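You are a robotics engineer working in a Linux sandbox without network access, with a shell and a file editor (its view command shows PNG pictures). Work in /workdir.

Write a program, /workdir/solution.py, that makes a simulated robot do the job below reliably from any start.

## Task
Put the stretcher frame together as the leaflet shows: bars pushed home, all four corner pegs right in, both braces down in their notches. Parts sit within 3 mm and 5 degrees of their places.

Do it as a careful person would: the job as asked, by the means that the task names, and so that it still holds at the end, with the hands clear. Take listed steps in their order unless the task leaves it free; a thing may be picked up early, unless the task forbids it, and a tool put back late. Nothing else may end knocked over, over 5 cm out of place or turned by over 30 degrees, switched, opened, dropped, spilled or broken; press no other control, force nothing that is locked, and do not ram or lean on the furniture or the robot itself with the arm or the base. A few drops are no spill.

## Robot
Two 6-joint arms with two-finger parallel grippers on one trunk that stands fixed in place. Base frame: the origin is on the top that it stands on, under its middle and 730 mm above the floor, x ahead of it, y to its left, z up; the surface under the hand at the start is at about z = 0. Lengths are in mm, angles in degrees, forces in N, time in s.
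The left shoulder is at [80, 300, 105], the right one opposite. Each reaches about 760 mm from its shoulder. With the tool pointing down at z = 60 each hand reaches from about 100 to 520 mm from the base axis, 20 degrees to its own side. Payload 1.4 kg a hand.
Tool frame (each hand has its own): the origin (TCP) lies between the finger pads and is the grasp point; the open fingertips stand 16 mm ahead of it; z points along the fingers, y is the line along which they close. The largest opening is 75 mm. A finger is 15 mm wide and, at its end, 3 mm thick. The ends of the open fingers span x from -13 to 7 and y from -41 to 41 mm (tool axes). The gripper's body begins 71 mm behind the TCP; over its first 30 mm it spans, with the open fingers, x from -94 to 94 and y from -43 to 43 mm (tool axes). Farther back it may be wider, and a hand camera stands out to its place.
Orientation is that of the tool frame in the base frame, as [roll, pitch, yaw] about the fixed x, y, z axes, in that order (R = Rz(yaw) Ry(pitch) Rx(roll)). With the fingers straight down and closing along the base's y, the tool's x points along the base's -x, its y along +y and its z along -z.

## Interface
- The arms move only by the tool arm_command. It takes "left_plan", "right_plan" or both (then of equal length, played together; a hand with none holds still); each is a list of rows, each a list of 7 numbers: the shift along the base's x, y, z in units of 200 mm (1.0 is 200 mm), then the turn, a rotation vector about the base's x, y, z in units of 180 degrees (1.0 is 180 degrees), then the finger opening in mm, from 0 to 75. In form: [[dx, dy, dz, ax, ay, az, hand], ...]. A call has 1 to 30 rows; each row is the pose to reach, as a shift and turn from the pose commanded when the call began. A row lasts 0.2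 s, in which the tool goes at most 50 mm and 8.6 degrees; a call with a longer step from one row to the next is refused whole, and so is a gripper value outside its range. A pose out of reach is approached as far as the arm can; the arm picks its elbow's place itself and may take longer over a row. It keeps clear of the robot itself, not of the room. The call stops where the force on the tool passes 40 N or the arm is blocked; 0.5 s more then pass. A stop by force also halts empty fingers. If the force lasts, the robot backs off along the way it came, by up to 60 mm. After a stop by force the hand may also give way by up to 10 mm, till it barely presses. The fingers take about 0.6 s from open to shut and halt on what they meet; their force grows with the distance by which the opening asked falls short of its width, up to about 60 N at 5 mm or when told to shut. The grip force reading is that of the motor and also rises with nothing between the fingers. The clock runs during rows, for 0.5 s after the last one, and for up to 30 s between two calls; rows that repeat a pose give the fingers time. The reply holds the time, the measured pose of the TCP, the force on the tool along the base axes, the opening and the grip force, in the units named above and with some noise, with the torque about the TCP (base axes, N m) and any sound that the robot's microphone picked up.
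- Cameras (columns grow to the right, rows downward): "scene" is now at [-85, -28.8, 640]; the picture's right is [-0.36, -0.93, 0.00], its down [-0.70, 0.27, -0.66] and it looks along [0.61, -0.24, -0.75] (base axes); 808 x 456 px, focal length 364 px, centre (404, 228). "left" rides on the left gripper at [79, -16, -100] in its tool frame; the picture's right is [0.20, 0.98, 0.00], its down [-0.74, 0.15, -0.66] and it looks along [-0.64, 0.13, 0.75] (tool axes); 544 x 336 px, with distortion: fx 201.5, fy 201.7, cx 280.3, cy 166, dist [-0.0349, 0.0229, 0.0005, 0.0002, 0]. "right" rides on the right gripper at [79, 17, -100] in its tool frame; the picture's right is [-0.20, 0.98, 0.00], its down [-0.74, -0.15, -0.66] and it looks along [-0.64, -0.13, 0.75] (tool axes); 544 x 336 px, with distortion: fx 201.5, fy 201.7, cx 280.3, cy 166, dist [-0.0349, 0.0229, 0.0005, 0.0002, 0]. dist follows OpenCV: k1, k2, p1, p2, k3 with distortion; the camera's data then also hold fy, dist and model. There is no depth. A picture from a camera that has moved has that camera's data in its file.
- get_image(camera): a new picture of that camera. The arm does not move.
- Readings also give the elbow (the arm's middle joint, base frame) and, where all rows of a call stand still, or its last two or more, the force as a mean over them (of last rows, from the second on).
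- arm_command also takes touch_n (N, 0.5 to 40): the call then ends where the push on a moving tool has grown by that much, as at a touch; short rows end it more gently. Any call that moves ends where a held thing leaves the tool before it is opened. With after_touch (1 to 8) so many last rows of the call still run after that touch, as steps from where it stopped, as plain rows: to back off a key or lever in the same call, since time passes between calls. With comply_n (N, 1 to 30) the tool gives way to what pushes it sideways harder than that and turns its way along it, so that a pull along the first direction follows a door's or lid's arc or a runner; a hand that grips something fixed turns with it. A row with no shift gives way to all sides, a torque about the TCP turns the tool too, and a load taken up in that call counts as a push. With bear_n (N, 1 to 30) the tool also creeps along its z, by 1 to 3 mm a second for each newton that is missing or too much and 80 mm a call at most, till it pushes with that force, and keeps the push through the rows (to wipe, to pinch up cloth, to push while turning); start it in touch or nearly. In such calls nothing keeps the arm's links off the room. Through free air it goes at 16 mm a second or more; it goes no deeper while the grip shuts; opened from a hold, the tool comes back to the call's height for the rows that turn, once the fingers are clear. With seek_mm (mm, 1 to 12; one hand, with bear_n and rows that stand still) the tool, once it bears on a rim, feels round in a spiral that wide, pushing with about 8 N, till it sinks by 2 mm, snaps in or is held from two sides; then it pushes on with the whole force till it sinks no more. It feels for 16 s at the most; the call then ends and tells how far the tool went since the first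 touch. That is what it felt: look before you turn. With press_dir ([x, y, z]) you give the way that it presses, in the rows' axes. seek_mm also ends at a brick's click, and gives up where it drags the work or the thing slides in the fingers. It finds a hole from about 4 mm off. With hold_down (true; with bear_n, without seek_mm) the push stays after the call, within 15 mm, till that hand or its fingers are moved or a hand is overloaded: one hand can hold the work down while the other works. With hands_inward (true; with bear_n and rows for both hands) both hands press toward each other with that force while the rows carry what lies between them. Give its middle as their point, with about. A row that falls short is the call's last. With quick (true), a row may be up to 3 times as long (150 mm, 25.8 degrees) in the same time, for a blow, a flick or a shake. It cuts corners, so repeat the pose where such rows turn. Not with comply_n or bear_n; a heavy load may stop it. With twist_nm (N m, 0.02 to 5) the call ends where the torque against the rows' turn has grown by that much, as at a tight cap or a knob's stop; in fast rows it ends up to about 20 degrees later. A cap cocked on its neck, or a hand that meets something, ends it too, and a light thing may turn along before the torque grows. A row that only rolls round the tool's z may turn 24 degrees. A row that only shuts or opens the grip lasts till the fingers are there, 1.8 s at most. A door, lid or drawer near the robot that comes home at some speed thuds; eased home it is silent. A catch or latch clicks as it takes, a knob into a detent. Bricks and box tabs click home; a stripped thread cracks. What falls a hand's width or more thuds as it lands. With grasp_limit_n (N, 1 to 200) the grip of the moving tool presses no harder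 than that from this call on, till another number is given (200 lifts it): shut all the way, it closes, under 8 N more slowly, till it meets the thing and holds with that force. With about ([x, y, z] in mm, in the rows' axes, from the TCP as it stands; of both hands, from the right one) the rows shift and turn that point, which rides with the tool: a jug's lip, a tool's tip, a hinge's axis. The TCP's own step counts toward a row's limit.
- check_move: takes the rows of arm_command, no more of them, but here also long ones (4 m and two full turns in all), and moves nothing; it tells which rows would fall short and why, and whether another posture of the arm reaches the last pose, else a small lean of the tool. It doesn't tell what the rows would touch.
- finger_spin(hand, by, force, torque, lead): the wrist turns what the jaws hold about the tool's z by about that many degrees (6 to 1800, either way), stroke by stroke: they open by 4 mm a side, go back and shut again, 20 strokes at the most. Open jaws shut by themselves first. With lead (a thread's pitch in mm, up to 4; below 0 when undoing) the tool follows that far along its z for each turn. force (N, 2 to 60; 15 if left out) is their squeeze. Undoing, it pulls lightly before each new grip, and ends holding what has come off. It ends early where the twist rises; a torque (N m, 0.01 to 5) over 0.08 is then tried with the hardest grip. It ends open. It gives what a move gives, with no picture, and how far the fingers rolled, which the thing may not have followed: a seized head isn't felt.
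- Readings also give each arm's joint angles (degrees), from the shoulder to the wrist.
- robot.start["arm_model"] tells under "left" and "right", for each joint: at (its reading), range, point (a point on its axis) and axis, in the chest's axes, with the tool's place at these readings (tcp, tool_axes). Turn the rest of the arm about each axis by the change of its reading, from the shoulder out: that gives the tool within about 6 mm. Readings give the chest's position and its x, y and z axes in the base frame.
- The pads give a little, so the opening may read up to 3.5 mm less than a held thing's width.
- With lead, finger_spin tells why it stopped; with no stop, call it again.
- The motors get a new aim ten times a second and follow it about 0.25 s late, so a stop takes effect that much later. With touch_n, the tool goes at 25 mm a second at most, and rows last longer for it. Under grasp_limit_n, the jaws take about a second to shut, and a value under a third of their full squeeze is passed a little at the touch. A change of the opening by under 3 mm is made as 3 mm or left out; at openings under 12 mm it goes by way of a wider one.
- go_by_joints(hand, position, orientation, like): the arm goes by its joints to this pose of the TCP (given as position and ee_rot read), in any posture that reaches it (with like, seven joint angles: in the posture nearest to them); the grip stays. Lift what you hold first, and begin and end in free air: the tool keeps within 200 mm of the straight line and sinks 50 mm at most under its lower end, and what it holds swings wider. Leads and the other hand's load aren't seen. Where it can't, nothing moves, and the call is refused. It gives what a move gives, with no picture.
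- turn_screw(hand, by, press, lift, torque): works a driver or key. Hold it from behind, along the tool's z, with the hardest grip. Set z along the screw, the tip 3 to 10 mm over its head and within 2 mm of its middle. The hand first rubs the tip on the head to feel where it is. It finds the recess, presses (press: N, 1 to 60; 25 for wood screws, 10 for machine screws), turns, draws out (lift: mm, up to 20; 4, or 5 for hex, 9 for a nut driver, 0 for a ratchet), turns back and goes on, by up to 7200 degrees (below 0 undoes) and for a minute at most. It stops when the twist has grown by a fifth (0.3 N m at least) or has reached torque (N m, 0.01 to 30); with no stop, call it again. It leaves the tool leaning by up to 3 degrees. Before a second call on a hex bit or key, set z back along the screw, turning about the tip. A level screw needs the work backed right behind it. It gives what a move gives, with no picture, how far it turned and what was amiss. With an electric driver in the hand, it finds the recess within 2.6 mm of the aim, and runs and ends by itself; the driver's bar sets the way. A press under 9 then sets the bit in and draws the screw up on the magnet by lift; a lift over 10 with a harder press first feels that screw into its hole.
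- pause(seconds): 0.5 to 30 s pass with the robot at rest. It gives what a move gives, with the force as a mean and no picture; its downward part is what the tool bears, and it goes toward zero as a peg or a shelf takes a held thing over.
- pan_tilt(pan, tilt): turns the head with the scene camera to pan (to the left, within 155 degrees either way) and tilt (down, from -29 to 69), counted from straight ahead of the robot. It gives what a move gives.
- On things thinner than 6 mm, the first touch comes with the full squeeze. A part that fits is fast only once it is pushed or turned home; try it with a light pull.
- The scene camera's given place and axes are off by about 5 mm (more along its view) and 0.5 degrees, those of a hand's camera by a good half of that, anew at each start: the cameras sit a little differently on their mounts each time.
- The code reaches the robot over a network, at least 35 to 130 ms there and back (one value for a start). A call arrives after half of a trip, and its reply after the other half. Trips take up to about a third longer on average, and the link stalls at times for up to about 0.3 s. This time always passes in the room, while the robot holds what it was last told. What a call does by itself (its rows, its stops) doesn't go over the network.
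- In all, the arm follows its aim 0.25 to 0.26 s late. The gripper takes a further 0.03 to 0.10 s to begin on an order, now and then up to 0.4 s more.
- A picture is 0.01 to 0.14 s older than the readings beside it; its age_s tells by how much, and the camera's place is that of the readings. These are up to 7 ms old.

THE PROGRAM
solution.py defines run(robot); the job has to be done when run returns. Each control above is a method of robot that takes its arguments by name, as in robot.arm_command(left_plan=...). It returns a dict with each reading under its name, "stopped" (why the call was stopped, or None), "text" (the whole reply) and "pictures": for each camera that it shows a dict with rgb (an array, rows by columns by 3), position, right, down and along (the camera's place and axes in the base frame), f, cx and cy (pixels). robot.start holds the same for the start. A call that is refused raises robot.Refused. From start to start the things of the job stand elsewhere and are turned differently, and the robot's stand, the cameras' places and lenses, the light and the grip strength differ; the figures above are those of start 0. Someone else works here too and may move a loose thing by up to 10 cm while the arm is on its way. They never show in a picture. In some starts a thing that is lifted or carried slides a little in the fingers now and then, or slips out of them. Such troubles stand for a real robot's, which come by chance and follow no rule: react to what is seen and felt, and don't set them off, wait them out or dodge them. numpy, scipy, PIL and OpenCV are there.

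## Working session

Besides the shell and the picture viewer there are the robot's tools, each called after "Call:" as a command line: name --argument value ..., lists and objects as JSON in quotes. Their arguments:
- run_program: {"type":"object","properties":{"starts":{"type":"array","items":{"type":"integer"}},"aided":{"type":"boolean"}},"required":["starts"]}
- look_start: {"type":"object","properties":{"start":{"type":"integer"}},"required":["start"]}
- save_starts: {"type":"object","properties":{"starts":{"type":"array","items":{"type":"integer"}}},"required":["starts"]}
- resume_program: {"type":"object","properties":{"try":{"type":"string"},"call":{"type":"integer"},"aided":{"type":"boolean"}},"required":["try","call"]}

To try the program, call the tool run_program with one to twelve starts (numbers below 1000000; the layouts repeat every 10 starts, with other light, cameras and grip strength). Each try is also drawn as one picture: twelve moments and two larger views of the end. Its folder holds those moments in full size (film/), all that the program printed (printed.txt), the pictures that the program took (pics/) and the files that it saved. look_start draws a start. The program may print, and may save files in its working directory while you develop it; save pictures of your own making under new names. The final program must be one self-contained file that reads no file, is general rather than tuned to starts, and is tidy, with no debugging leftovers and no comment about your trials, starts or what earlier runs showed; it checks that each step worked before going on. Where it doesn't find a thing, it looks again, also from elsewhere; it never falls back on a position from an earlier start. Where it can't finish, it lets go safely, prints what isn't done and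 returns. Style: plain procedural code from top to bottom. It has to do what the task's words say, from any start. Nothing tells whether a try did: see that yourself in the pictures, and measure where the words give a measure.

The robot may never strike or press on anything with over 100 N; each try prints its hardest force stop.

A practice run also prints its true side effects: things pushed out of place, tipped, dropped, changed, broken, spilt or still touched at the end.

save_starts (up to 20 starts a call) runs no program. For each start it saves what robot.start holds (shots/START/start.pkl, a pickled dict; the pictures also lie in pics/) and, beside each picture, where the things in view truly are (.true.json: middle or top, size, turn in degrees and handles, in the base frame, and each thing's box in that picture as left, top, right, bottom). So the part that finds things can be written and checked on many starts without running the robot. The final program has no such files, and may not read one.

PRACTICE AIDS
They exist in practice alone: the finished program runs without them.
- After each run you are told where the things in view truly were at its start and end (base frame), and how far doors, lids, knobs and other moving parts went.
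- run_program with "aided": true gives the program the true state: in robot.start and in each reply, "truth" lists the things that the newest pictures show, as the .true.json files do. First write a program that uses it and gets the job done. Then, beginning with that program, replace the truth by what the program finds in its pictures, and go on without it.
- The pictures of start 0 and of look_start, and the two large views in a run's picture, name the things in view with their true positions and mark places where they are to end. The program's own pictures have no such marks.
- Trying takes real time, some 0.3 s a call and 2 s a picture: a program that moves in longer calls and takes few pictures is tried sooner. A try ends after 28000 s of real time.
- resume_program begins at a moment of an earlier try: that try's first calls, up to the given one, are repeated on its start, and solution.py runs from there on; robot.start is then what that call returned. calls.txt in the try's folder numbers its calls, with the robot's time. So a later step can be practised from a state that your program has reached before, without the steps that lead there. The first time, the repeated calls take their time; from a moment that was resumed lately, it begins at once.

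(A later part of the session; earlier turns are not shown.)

View /workdir/tmp/m0.png

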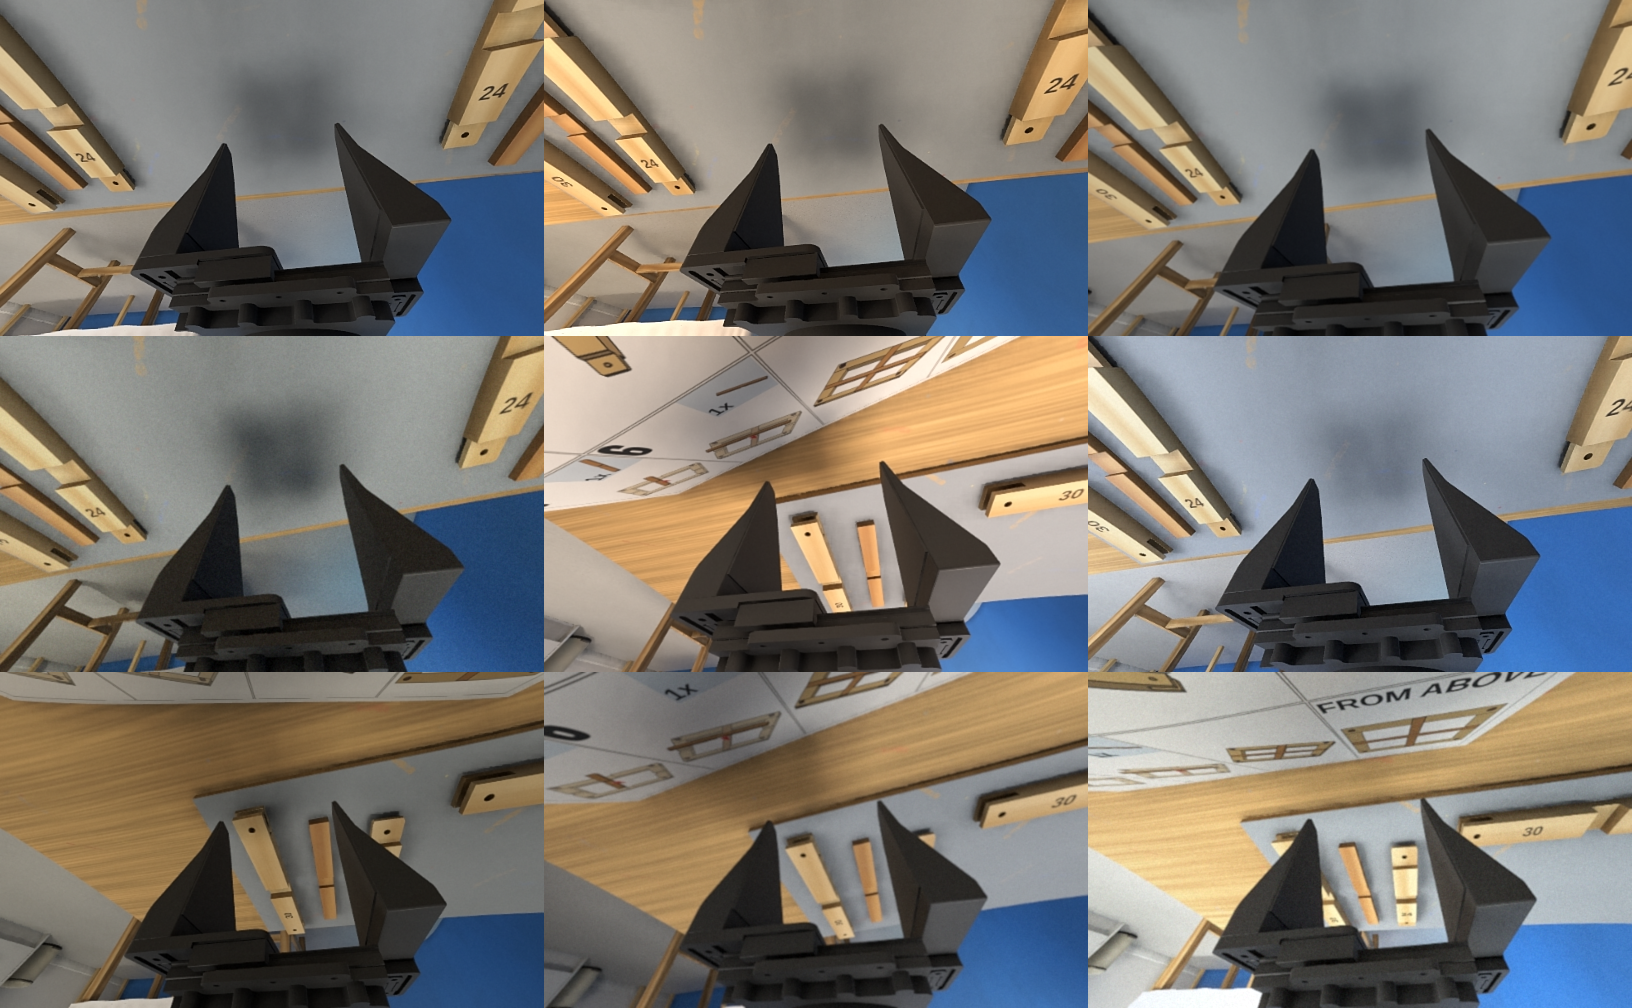

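```bash
cd /workdir; cat > solution.py <<'EOF'
import numpy as np, os, sys, time
from scipy.spatial.transform import Rotation as Rot
from PIL import Image

def run(robot):
    print(os.getcwd(), os.listdir('.'), sys.path)
    print([a for a in dir(robot) if not a.startswith('_')])
    def go(p, yaw, pitch=0):
        R = Rot.from_euler('z', yaw, degrees=True)*Rot.from_euler('y', pitch, degrees=True)*Rot.from_euler('xyz',[180,0,180],degrees=True)
        try:
            r = robot.go_by_joints(hand='right', position=list(map(float,p)), orientation=list(map(float,R.as_euler('xyz',degrees=True))))
            print(r['text'])
        except robot.Refused as e:
            print('refused', e)
    r = robot.arm_command(right_plan=[[0,0,0.2*(i+1)/2,0,0,0,75] for i in range(6)])
    print(r['text'], r['pictures'].keys())
    for p,yaw,pitch in [((230,-630,240),-120,0),((230,-630,240),-175,-10),((200,-560,260),-170,-20),((200,-720,250),-175,-20),((160,-630,300),-175,-10), ((200,-560,150),-170,-20),((200,-720,150),-175,-20)]:
        go(p,yaw,pitch)
        r = robot.get_image(camera='right')
    print(r['text'])
    go((300,-500,240),-90,0)
    r = robot.pan_tilt(pan=-75, tilt=45)
    print(r['text'], r['pictures'].keys())
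    r = robot.get_image(camera='scene')
EOF
```

```text
(no output)
```

Call:
run_program --starts '[0]'

```text
start 0: the program ran to its end; ended at 4 s after 18 calls; force stops 0; side effects: none; picture: runs/003_start0/film.png
truly, at the start (base frame, mm): long stretcher bar middle [250.0, -305.0, 23.0], turned 90.0 degrees; long stretcher bar middle [375.0, -680.0, 23.0], turned -179.0 degrees; short stretcher bar middle [385.0, -530.0, 23.0], turned 88.0 degrees; short stretcher bar middle [365.0, -80.0, 23.0], turned 92.0 degrees; short cross brace middle [375.0, -605.0, 18.0], turned 180.0 degrees; long cross brace middle [375.0, -5.0, 18.0], turned 180.0 degrees; corner peg middle [460.0, 80.0, 32.0], turned 90.0 degrees; corner peg middle [410.0, 80.0, 32.0], turned 90.0 degrees; corner peg middle [360.0, 80.0, 32.0], turned 90.0 degrees; corner peg middle [310.0, 80.0, 32.0], turned 90.0 degrees; leaflet middle [17.0, -629.0, 133.0], turned 89.0 degrees; peg holder middle [385.0, 80.0, 24.0], turned 90.0 degrees; work board middle [375.0, -305.0, 6.0], turned 90.0 degrees
truly, at the end (base frame, mm): long stretcher bar middle [250.0, -305.0, 23.0], turned 90.0 degrees; long stretcher bar middle [375.0, -680.0, 23.0], turned -179.0 degrees; short stretcher bar middle [385.0, -530.0, 23.0], turned 88.0 degrees; short stretcher bar middle [365.0, -80.0, 23.0], turned 92.0 degrees; short cross brace middle [375.0, -605.0, 18.0], turned 180.0 degrees; corner peg middle [460.0, 80.0, 32.0], turned 90.0 degrees; corner peg middle [410.0, 80.0, 32.0], turned 90.0 degrees; leaflet middle [17.0, -629.0, 133.0], turned 89.0 degrees; peg holder middle [385.0, 80.0, 24.0], turned 90.0 degrees; work board middle [375.0, -305.0, 6.0], turned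 90.0 degrees
['Refused', 'start']
time: 1.2
left_position: [398.3, 292.8, 113.5]
left_ee_rot: [-179.2, -0.4, -179.7]
left_ft_force: [1.2, -1.5, -0.3]
left_moment: [0.01, 0.01, -0.01]
left_opening: 75.0
left_grip_force: 0.0
left_joint angles: [0.7, 25.1, 0.0, 76.6, 78.7, 89.2, 1.0]
left_elbow: [192.0, 298.0, 344.1]
right_position: [187.3, -629.3, 161.3]
right_ee_rot: [-178.8, 0.2, 178.7]
right_ft_force: [-3.5, 7.1, -4.5]
right_moment: [-0.06, -0.04, 0.0]
right_opening: 75.0
right_grip_force: 0.1
right_joint angles: [-62.4, 22.4, 0.0, 69.4, 87.1, 90.4, -61.1]
right_elbow: [115.9, -407.1, 348.7]
right hand out of reach, approached as far as the arm can: row 3 (row 3: joint 4 at its end (1 is at the shoulder); short by 17.0 mm and 0.0 degrees)
right joints allow a turn about the tool's z of: [10.0, -50.0]
chest position: [-0.1, 0.3, 105.0]
chest axes: [[1.0, 0.0, 0.0], [0.0, 1.0, 0.0], [0.0, 0.0, 1.0]]
head pan, tilt: [-21.0, 48.9] dict_keys([])
refused it found no way there; nothing moved
refused it found no way there; nothing moved
refused it found no way there; nothing moved
refused it found no way there; nothing moved
refused it found no way there; nothing moved
refused it found no way there; nothing moved
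refused it found no way there; nothing moved
taken
refused it found no way there; nothing moved
time: 3.6
left_position: [398.3, 292.9, 113.5]
left_ee_rot: [-179.2, -0.4, -179.7]
left_ft_force: [0.3, 0.3, -0.3]
left_moment: [0.0, 0.01, -0.02]
left_opening: 75.0
left_grip_force: 0.1
left_joint angles: [0.7, 25.1, 0.0, 76.6, 78.7, 89.2, 1.0]
left_elbow: [192.0, 298.0, 344.1]
right_position: [186.4, -628.4, 161.4]
right_ee_rot: [-179.1, 0.1, 178.7]
right_ft_force: [-1.6, 3.6, -1.7]
right_moment: [-0.05, -0.01, 0.0]
right_opening: 75.0
right_grip_force: 0.0
right_joint angles: [-62.5, 22.4, 0.0, 69.3, 87.4, 90.4, -61.1]
right_elbow: [115.9, -407.1, 348.7]
chest position: [-0.1, 0.3, 105.0]
chest axes: [[1.0, 0.0, 0.0], [0.0, 1.0, 0.0], [0.0, 0.0, 1.0]]
head pan, tilt: [-74.9, 45.1] dict_keys([])
```

```bash
cd /workdir; mkdir -p dev; cat > dev/kin.py <<'EOF'
import numpy as np
from scipy.spatial.transform import Rotation as Rot

def rot(axis, deg):
    return Rot.from_rotvec(np.radians(deg)*np.asarray(axis,float)/np.linalg.norm(axis)).as_matrix()
DOWN = np.diag([-1.,1,-1])
class Arm:
    def __init__(s, start, hand):
        m = start['arm_model'][hand]
        s.idx=[0,1,3,4,5,6]
        s.at=np.array(m['at'])[s.idx]; s.rng=np.array(m['range'])[s.idx]
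        s.pt=np.array(m['point'])[s.idx]+np.array([0,0,105.]); s.ax=np.array(m['axis'])[s.idx]
        s.ax/=np.linalg.norm(s.ax,axis=1)[:,None]
        s.tcp=np.array(m['tcp'])+np.array([0,0,105.]); s.R=Rot.from_matrix(np.array(m['tool_axes']).T).as_matrix()
    def fk(s,q,full=False):
        R=np.eye(3); t=np.zeros(3); P=[];A=[]
        for i in range(6):
            P.append(R@s.pt[i]+t); A.append(R@s.ax[i])
            Ri=rot(s.ax[i],q[i]-s.at[i]); ti=s.pt[i]-Ri@s.pt[i]
            t=R@ti+t; R=R@Ri
        if full: return R@s.tcp+t, R@s.R, np.array(P), np.array(A)
        return R@s.tcp+t, R@s.R
    def jac(s,q):
        p,R,P,A=s.fk(q,True)
        return np.vstack([np.cross(A,p-P).T,A.T])
    def ik(s,p,R,q0=None,lim=False):
        if q0 is None:
            az=np.degrees(np.arctan2(p[1]-s.pt[0][1],p[0]-s.pt[0][0]))*s.ax[0][2]
            q0=np.array([az,25,75,78,90,0.])
            _,R0=s.fk(q0); d=R0.T@R; q0[5]=np.degrees(np.arctan2(d[1,0],d[0,0]))*np.sign(s.ax[5]@s.R[:,2])
        q=np.array(q0,float)
        for it in range(60):
            pp,RR=s.fk(q)
            e=np.r_[p-pp,200*Rot.from_matrix(R@RR.T).as_rotvec()]
            if np.linalg.norm(e)<1e-3: break
            J=s.jac(q); J[3:]*=200
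            dq=np.degrees(np.linalg.solve(J.T@J+np.eye(6)*1.0,J.T@e))
            q+=dq*min(1,20/np.abs(dq).max())
            if lim: q=np.clip(q,s.rng[:,0],s.rng[:,1])
        margin=min((q-s.rng[:,0]).min(),(s.rng[:,1]-q).min())
        return q,np.linalg.norm(e),margin
EOF
cat > dev/t1.py <<'EOF'
import pickle,sys
sys.path.insert(0,'dev')
from kin import *
np.set_printoptions(precision=1,suppress=True,linewidth=200)
s=pickle.load(open('shots/1/start.pkl','rb'))
A=Arm(s,'right'); L=Arm(s,'left')
print(s['arm_model']['right'])
p,R,P,X=A.fk([0,0,90,0,90,0],True); print(p,R,P,X)
print(A.fk([-62.4, 22.4,  69.4, 87.1, 90.4, -61.1]))
for r in [150,200,250,300,350,400,450,500,550,600]:
    out=[]
    for z in [20,60,100,130,160,190]:
        q,e,m=A.ik(np.array([60+r,-300,z]),DOWN)
        out.append(f'z{z}: {q[1:4]} {"ok" if e<1 and m>0 else "--"}')
    print(r,*out)
EOF
python3 dev/t1.py
```

```text
{'at': [0.64, 25.32, 0.0, 73.74, 81.33, 89.34, 1.09], 'range': [[-148.0, 173.0], [-88.0, 118.0], [0.0, 0.0], [2.0, 175.0], [-88.0, 88.0], [2.0, 178.0], [-118.0, 118.0]], 'point': [[60.0, -300.0, -40.9], [80.0, -299.8, 0.0], [80.0, -299.8, 0.0], [192.9, -298.5, 238.7], [444.3, -295.7, 259.4], [483.3, -295.3, 185.1], [443.5, -295.3, 150.1]], 'axis': [[0.0, 0.0, 1.0], [-0.0112, 0.9999, 0.0], [0.0, 0.0, 0.0], [-0.0112, 0.9999, 0.0], [-0.0112, 0.9999, 0.0], [-0.9999, -0.0112, 0.0067], [-0.0068, 0.0115, -0.9999]], 'slides': [False, False, False, False, False, False, False], 'tcp': [398.6, -293.5, 19.4], 'tool_axes': [[-0.9999, 0.0079, 0.0069], [0.0079, 0.9999, 0.0114], [-0.0068, 0.0115, -0.9999]]}
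[ 565.3 -300.   385. ] [[ 0. -0.  1.]
 [ 0.  1.  0.]
 [-1.  0.  0.]] [[  60.  -300.    64.1]
 [  80.  -300.   105. ]
 [  80.  -300.   369.1]
 [ 325.  -300.   429.1]
 [ 399.  -300.   468.6]
 [ 434.3 -300.   429. ]] [[ 0.  0.  1.]
 [-0.  1.  0.]
 [-0.  1.  0.]
 [-0.  1.  0.]
 [ 0.  0. -1.]
 [ 1.  0.  0.]]
(array([ 187.3, -629.2,  161. ]), array([[-1.,  0.,  0.],
       [ 0.,  1., -0.],
       [-0., -0., -1.]]))
150 z20: [-12.3 140.1  52.2] ok z60: [-15.6 132.9  62.7] ok z100: [-17.1 124.7  72.4] ok z130: [-17.1 118.   79.2] ok z160: [-16.4 110.6  85.8] ok z190: [-15.  102.6  92.4] --
200 z20: [ -0.8 130.1  50.7] ok z60: [ -4.1 123.5  60.6] ok z100: [ -5.8 115.8  70. ] ok z130: [ -6.1 109.3  76.9] ok z160: [ -5.7 102.   83.7] ok z190: [-4.4 94.  90.5] --
250 z20: [  9.7 118.6  51.7] ok z60: [  6.7 112.4  60.9] ok z100: [  5.1 105.   69.9] ok z130: [ 4.7 98.5 76.7] ok z160: [ 5.2 91.2 83.6] ok z190: [ 6.5 82.8 90.7] --
300 z20: [ 19.8 105.6  54.6] ok z60: [17.3 99.5 63.2] ok z100: [15.9 92.1 72. ] ok z130: [15.8 85.4 78.8] ok z160: [16.6 77.5 85.9] ok z190: [18.4 68.2 93.5] --
350 z20: [30.2 90.4 59.4] ok z60: [28.2 84.1 67.7] ok z100: [27.5 76.1 76.5] ok z130: [28.  68.5 83.6] ok z160: [29.6 59.  91.4] -- z190: [ 33.1  46.2 100.6] --
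400 z20: [41.6 71.8 66.6] ok z60: [40.6 64.3 75.1] ok z100: [41.4 53.9 84.7] ok z130: [44.  42.5 93.6] -- z160: [ 54.6  14.8 110.5] -- z190: [ 61.7  -5.  123.3] --
450 z20: [57.3 43.6 79.1] ok z60: [61.  27.3 91.7] -- z100: [ 72.8  -5.  112.2] -- z130: [ 69.9  -5.  115. ] -- z160: [ 67.2  -5.  117.6] -- z190: [ 64.7  -5.  120.1] --
500 z20: [ 81.1  -1.9 100.7] -- z60: [ 78.7  -5.  106.1] -- z100: [ 75.   -5.  109.8] -- z130: [ 72.3  -5.  112.5] -- z160: [ 69.7  -5.  115. ] -- z190: [ 67.3  -5.  117.4] --
550 z20: [ 83.9  -4.8 100.6] -- z60: [ 80.3  -5.  104.3] -- z100: [ 76.8  -5.  107.8] -- z130: [ 74.3  -5.  110.3] -- z160: [ 71.8  -5.  112.7] -- z190: [ 69.5  -5.  115. ] --
600 z20: [85.1 -5.  99.4] -- z60: [ 81.6  -5.  102.8] -- z100: [ 78.3  -5.  106.1] -- z130: [ 75.9  -5.  108.4] -- z160: [ 73.6  -5.  110.7] -- z190: [ 71.4  -5.  112.9] --
```

View /workdir/runs/003_start0/film.png

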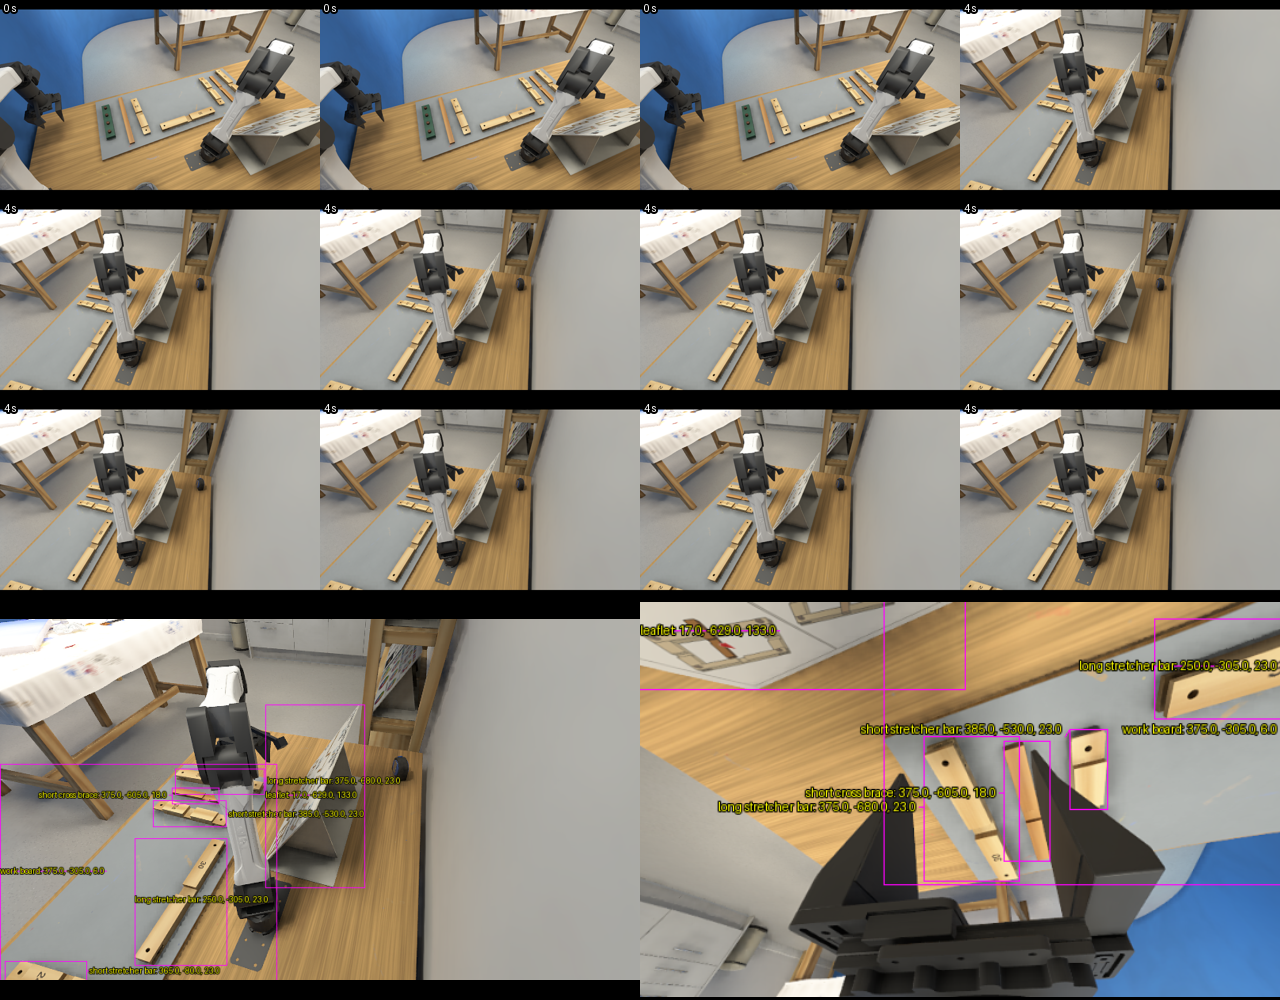

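```bash
cd /workdir; cat > dev/t2.py <<'EOF'
import pickle,sys
sys.path.insert(0,'dev')
from kin import *
from scipy.optimize import least_squares
np.set_printoptions(precision=1,suppress=True,linewidth=200)
s=pickle.load(open('shots/0/start.pkl','rb'))
A=Arm(s,'right')
cp=np.array([79,17,-100.]); al=np.array([-.64,-.13,.75])
n=np.array([265,0,175.]); n/=np.linalg.norm(n)
for tgt,d in [((17,-629,133),260),((-20,-530,190),190),((-20,-730,190),190),((60,-530,70),190),((60,-730,70),190),((-20,-630,190),190),((60,-630,70),190)]:
    tgt=np.array(tgt,float)
    def f(q):
        p,R=A.fk(q); c=p+R@cp; a=R@(al+np.array([.74,.15,.66])*0.3); a/=np.linalg.norm(a)
        v=tgt-c; 
        return np.r_[(c-(tgt+n*d))*0.3,(v/np.linalg.norm(v)-a)*300,min(0,p[2]-130)*3,min(0,(p-tgt)@n-70)*3]
    best=None
    for k in range(20):
        q0=np.array([-50,20,70,60,np.random.uniform(10,170),np.random.uniform(-110,110)])
        r=least_squares(f,q0,bounds=(A.rng[:,0]+4,A.rng[:,1]-4))
        if best is None or r.cost<best.cost: best=r
    p,R=A.fk(best.x); print(tgt,round(best.cost),best.x,p,Rot.from_matrix(R).as_euler('xyz',degrees=True),p+R@cp)
EOF
python3 dev/t2.py
```

```text
[  17. -629.  133.] 63 [-72.4  -4.9  90.9  84.  125.2 114. ] [  89.3 -601.   218.9] [154.1  26.6 -15.8] [ 206.9 -604.9  270.6]
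[ -20. -530.  190.] 38 [-81.3 -36.4 107.8  84.  125.9 114. ] [  24.4 -497.1  249. ] [140.9  18.5 -30.1] [ 138.5 -505.5  307.7]
[ -20. -730.  190.] 1 [-84.7  15.5  64.   84.  128.5 112.9] [  25.7 -707.2  247.8] [146.7  26.  -31.3] [ 142.3 -730.5  296.6]
[  60. -530.   70.] 6 [-65.9 -11.1 112.7  84.  121.6 114. ] [ 100.  -518.6  136.2] [171.7  31.1  -0.6] [ 220.  -522.3  182.3]
[  60. -730.   70.] 1 [-75.1  25.4  73.7  78.6 126.1 113.9] [ 102.6 -714.7  132.4] [161.2  31.5 -15.1] [ 222.4 -730.3  176.5]
[ -20. -630.  190.] 1 [-82.9  -6.2  87.2  84.  128.6 114. ] [  25.4 -607.3  248.2] [147.5  26.4 -30. ] [ 142.4 -629.5  296.8]
[  60. -630.   70.] 1 [-71.6   8.3  94.9  79.8 124.4 113.4] [ 101.7 -618.3  133.8] [168.   32.7  -7.6] [ 222.4 -630.3  176.5]
```

```bash
cd /workdir; cat dev/kin.py > solution.py; cat >> solution.py <<'EOF'

def run(robot):
    A=Arm(robot.start,'right')
    def goq(q):
        p,R=A.fk(q)
        try:
            r = robot.go_by_joints(hand='right', position=list(map(float,p)), orientation=list(map(float,Rot.from_matrix(R).as_euler('xyz',degrees=True))), like=[q[0],q[1],0,q[2],q[3],q[4],q[5]])
            print(q, p, r['time'], r['stopped'], r['right_position'], r['right_joint angles'])
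        except robot.Refused as e:
            print('refused', e)
    goq([-45,10,85,80,90,0])
    goq([-45,10,85,80,110,110])
    for q in [[-72.4,-4.9,90.9,84,125.2,114],[-82.9,-6.2,87.2,84,128.6,114],[-81.3,-30.4,105.8,84,125.9,114],[-84.7,15.5,64,84,128.5,112.9],[-75.1,25.4,73.7,78.6,126.1,113.9],[-71.6,8.3,94.9,79.8,124.4,113.4],[-65.9,-11.1,112.7,84,121.6,114]]:
        goq(q)
        r = robot.get_image(camera='right')
    goq([-45,10,85,80,110,110])
    goq([-45,10,85,80,90,0])
    for p,yaw in [((250,-530,70),0),((260,-600,70),0),((230,-680,70),0),((300,-430,70),0),((250,-450,60),90),((250,-305,70),90),((250,-305,70),0),((250,-180,60),-90),((250,-80,70),0),((250,-5,70),0),((280,50,90),0),((370,-80,70),90),((370,-530,70),-90)]:
        q,e,m=A.ik(np.array(p,float),rot([0,0,1],yaw)@DOWN)
        print(e,m)
        goq(list(map(float,q)))
        r = robot.get_image(camera='right')
EOF
```

```text
(no output)
```

Call:
run_program --starts '[0]'

```text
start 0: the program ran to its end; ended at 27 s after 44 calls; force stops 0; side effects: none; picture: runs/004_start0/film.png
truly, at the start (base frame, mm): long stretcher bar middle [250.0, -305.0, 23.0], turned 90.0 degrees; long stretcher bar middle [375.0, -680.0, 23.0], turned -179.0 degrees; short stretcher bar middle [385.0, -530.0, 23.0], turned 88.0 degrees; short stretcher bar middle [365.0, -80.0, 23.0], turned 92.0 degrees; short cross brace middle [375.0, -605.0, 18.0], turned 180.0 degrees; long cross brace middle [375.0, -5.0, 18.0], turned 180.0 degrees; corner peg middle [460.0, 80.0, 32.0], turned 90.0 degrees; corner peg middle [410.0, 80.0, 32.0], turned 90.0 degrees; corner peg middle [360.0, 80.0, 32.0], turned 90.0 degrees; corner peg middle [310.0, 80.0, 32.0], turned 90.0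 degrees; leaflet middle [17.0, -629.0, 133.0], turned 89.0 degrees; peg holder middle [385.0, 80.0, 24.0], turned 90.0 degrees; work board middle [375.0, -305.0, 6.0], turned 90.0 degrees
truly, at the end (base frame, mm): long stretcher bar middle [250.0, -305.0, 23.0], turned 90.0 degrees; long stretcher bar middle [375.0, -680.0, 23.0], turned -179.0 degrees; short stretcher bar middle [385.0, -530.0, 23.0], turned 88.0 degrees; short stretcher bar middle [365.0, -80.0, 23.0], turned 92.0 degrees; short cross brace middle [375.0, -605.0, 18.0], turned 180.0 degrees; long cross brace middle [375.0, -5.0, 18.0], turned 180.0 degrees; corner peg middle [460.0, 80.0, 32.0], turned 90.0 degrees; corner peg middle [410.0, 80.0, 32.0], turned 90.0 degrees; corner peg middle [360.0, 80.0, 32.0], turned 90.0 degrees; corner peg middle [310.0, 80.0, 32.0], turned 90.0 degrees; peg holder middle [385.0, 80.0, 24.0], turned 90.0 degrees; work board middle [375.0, -305.0, 6.0], turned 90.0 degrees; leaflet middle [17.0, -629.0, 133.0], turned 89.0 degrees
708947, 106.22922673408162, 63.72043536364181, 90.0026371573434, -24.595988597052187] [ 299.99999962 -429.99999983   69.99999977] 16.8 None [296.9, -429.8, 71.7] [-24.6, 10.7, 0.0, 105.3, 65.7, 89.8, -27.2]
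1.9913161444083837e-05 -1.1544270596788806
refused it found no way there; nothing moved
0.00031695683774989004 22.780988322138825
[11.610962659094175, -16.202866241472723, 130.98684457810137, 65.21901167786118, 90.00265145226085, -78.39498216839687] [ 250.00004182 -305.00010206   69.99970302] 18.1 None [251.3, -304.0, 72.1] [11.2, -15.7, 0.0, 130.1, 65.1, 89.6, -74.4]
4.99032969598833e-07 24.77418551337618
[-1.2224914080242844, -6.897991724656131, 123.67565497414508, 63.22581448662382, 90.00253157629258, -1.2284360052995207] [ 249.99999971 -304.99999999   69.99999972] 19.4 None [242.6, -306.7, 68.5] [-0.9, -7.7, 0.0, 124.8, 63.8, 89.7, -6.2]
0.0001005135027658864 6.217547838582803
[21.788396740032077, -13.1293680393628, 131.07609359596273, 62.05653598428528, 90.00189818351018, 111.7824521614172] [ 249.99998431 -179.99996443   59.99990746] 20.9 None [247.0, -178.7, 61.1] [21.6, -12.2, 0.0, 130.2, 62.8, 89.4, 107.1]
5.078520062964243e-07 23.896968281707558
[43.230761593841756, 11.928347291610928, 103.97217976687529, 64.10303171829244, 90.00223950836941, 43.22481698993338] [249.99999978 -80.00000025  69.99999983] 22.1 None [247.5, -77.1, 69.8] [43.2, 11.1, 0.0, 105.1, 63.5, 89.5, 48.1]
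4.958406320984514e-05 19.998497685375057
[51.575434811443586, 23.881855475618806, 88.12018735394885, 68.00150231462494, 90.0021819906844, 51.569490452881006] [249.9999669   -5.00003537  69.99999553] 23.1 None [250.3, -4.7, 70.2] [51.5, 23.0, 0.0, 89.3, 66.5, 89.7, 49.9]
0.0004686234146557899 7.039079367951189
[52.97195530270239, 39.23817147288369, 59.80443993791715, 80.96092063204881, 90.00217178972645, 52.96601263294137] [279.9997853   49.99966287  89.99975983] 24.2 None [283.2, 52.3, 93.7] [52.7, 38.0, 0.0, 60.8, 79.1, 89.7, 52.1]
2.787285954143682e-05 16.570595740375865
[40.42580513885658, 30.956015228545407, 77.61776653845642, 71.42940425962414, 90.00268620376032, -49.580139810003836] [369.99997886 -80.00001356  69.99999111] 25.6 None [364.8, -80.3, 65.0] [40.5, 32.4, 0.0, 76.7, 72.5, 89.9, -44.7]
3.5893918445166366e-05 15.686859746814648
[-41.473933682858195, 32.55577866072313, 75.13463119036554, 72.31314025318535, 90.00220284296405, 48.52012214245769] [ 369.99997316 -529.99998292   69.9999865 ] 27.4 None [365.9, -533.8, 74.2] [-41.8, 31.2, 0.0, 76.0, 71.3, 90.4, 45.3]
```

```bash
cd /workdir; ls runs/004_start0 runs/004_start0/pics; cat runs/004_start0/calls.txt | head -20; cat > dev/mont.py <<'EOF'
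import sys
from PIL import Image, ImageDraw
import os
out=sys.argv[1]; cols=int(sys.argv[2]); sc=float(sys.argv[3]); fs=sys.argv[4:]
ims=[Image.open(f).convert('RGB') for f in fs]
ims=[im.resize((int(im.width*sc),int(im.height*sc)),Image.LANCZOS) for im in ims]
w=max(i.width for i in ims); h=max(i.height for i in ims)
W=Image.new('RGB',(w*cols,h*((len(ims)+cols-1)//cols)))
for n,im in enumerate(ims):
    ImageDraw.Draw(im).text((3,3),os.path.basename(fs[n]),fill=(255,0,0))
    W.paste(im,((n%cols)*w,(n//cols)*h))
W.save(out)
EOF
python3 dev/mont.py tmp/m0.png 2 1.7 $(ls runs/004_start0/pics/*right.png | sed -n 2,5p); python3 dev/mont.py tmp/m1.png 2 1.7 $(ls runs/004_start0/pics/*right.png | sed -n 6,9p)
```

```text
runs/004_start0:
calls.txt
film
film.png
pics
printed.txt
solution.py

runs/004_start0/pics:
000_left.json
000_left.png
000_right.json
000_right.png
000_scene.json
000_scene.png
004_right.json
004_right.png
006_right.json
006_right.png
009_right.json
009_right.png
011_right.json
011_right.png
013_right.json
013_right.png
015_right.json
015_right.png
017_right.json
017_right.png
022_right.json
022_right.png
024_right.json
024_right.png
026_right.json
026_right.png
029_right.json
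029_right.png
031_right.json
031_right.png
033_right.json
033_right.png
035_right.json
035_right.png
037_right.json
037_right.png
040_right.json
040_right.png
042_right.json
042_right.png
044_right.json
044_right.png
046_right.json
046_right.png
049_right.json
049_right.png
1 1.1 s go_by_joints
2 2.6 s go_by_joints
3 3.6 s go_by_joints
4 3.7 s get_image
5 4.5 s go_by_joints
6 4.6 s get_image
7 5.6 s go_by_joints
8 5.7 s get_image
9 6.9 s go_by_joints
10 7.0 s get_image
11 7.8 s go_by_joints
12 7.9 s get_image
13 8.9 s go_by_joints
14 8.9 s get_image
15 9.9 s go_by_joints
16 10.0 s get_image
17 11.0 s go_by_joints
18 12.5 s go_by_joints
19 13.5 s go_by_joints
20 13.5 s get_image
```

View /workdir/tmp/m0.png

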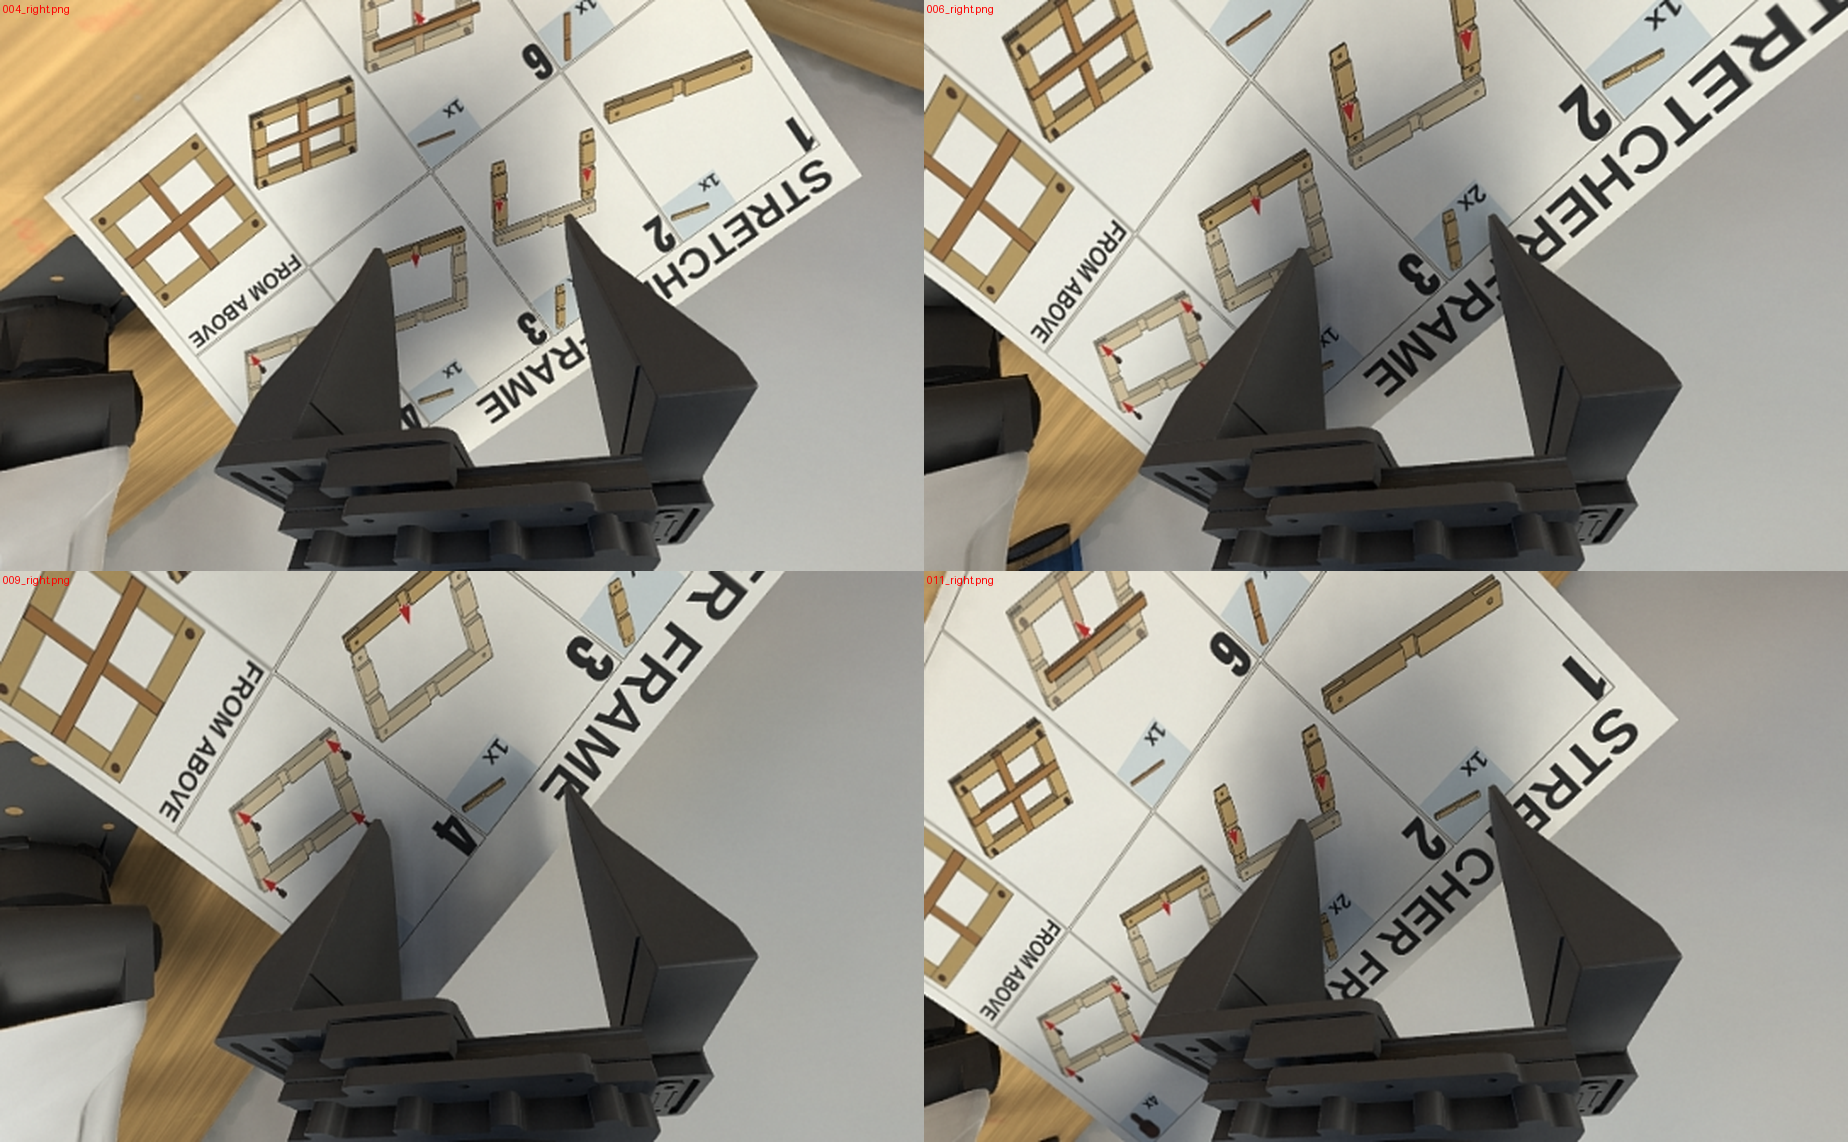

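View /workdir/tmp/m1.png

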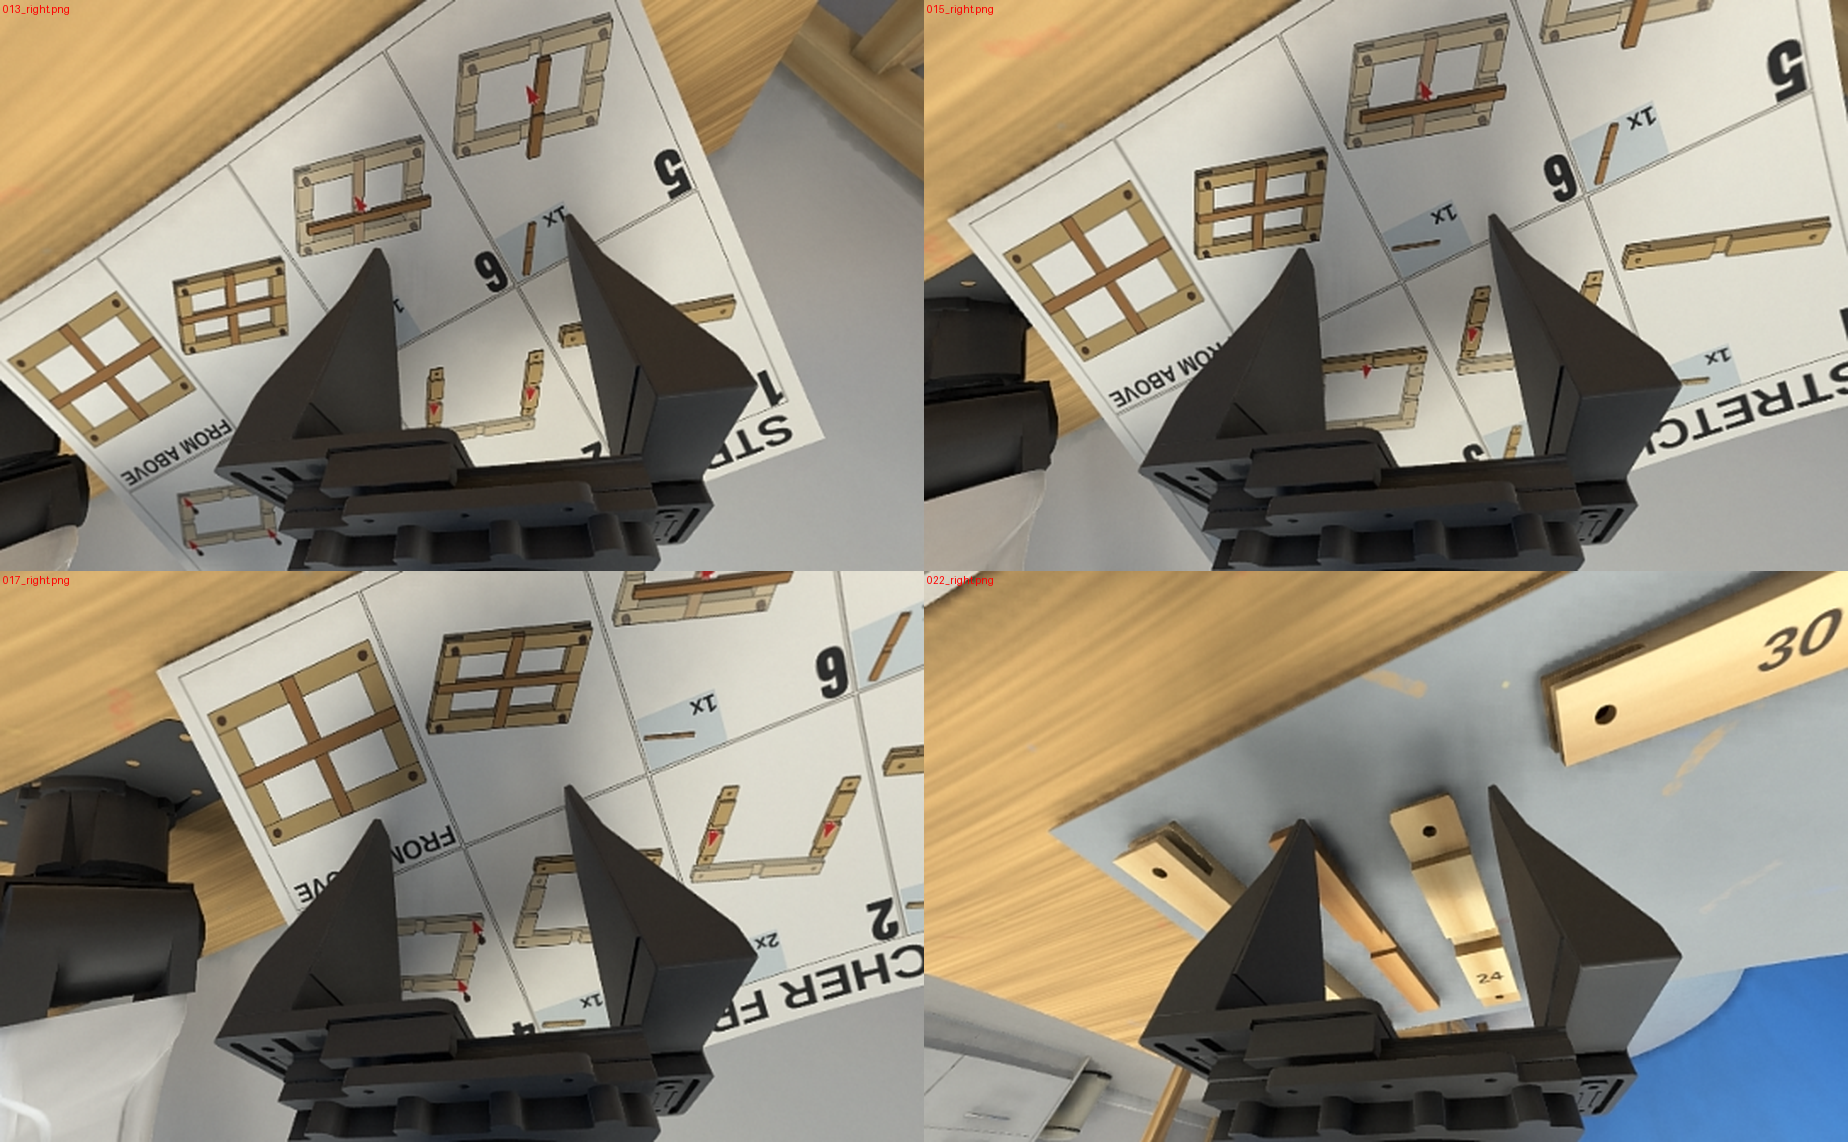

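```bash
cd /workdir; P=runs/004_start0/pics; python3 dev/mont.py tmp/m0.png 2 1.7 $P/024_right.png $P/026_right.png $P/029_right.png $P/033_right.png; python3 dev/mont.py tmp/m1.png 2 1.7 $P/035_right.png $P/037_right.png $P/040_right.png $P/042_right.png;  python3 dev/mont.py tmp/m2.png 2 1.7 $P/044_right.png $P/046_right.png $P/049_right.png
```

```text
(no output)
```

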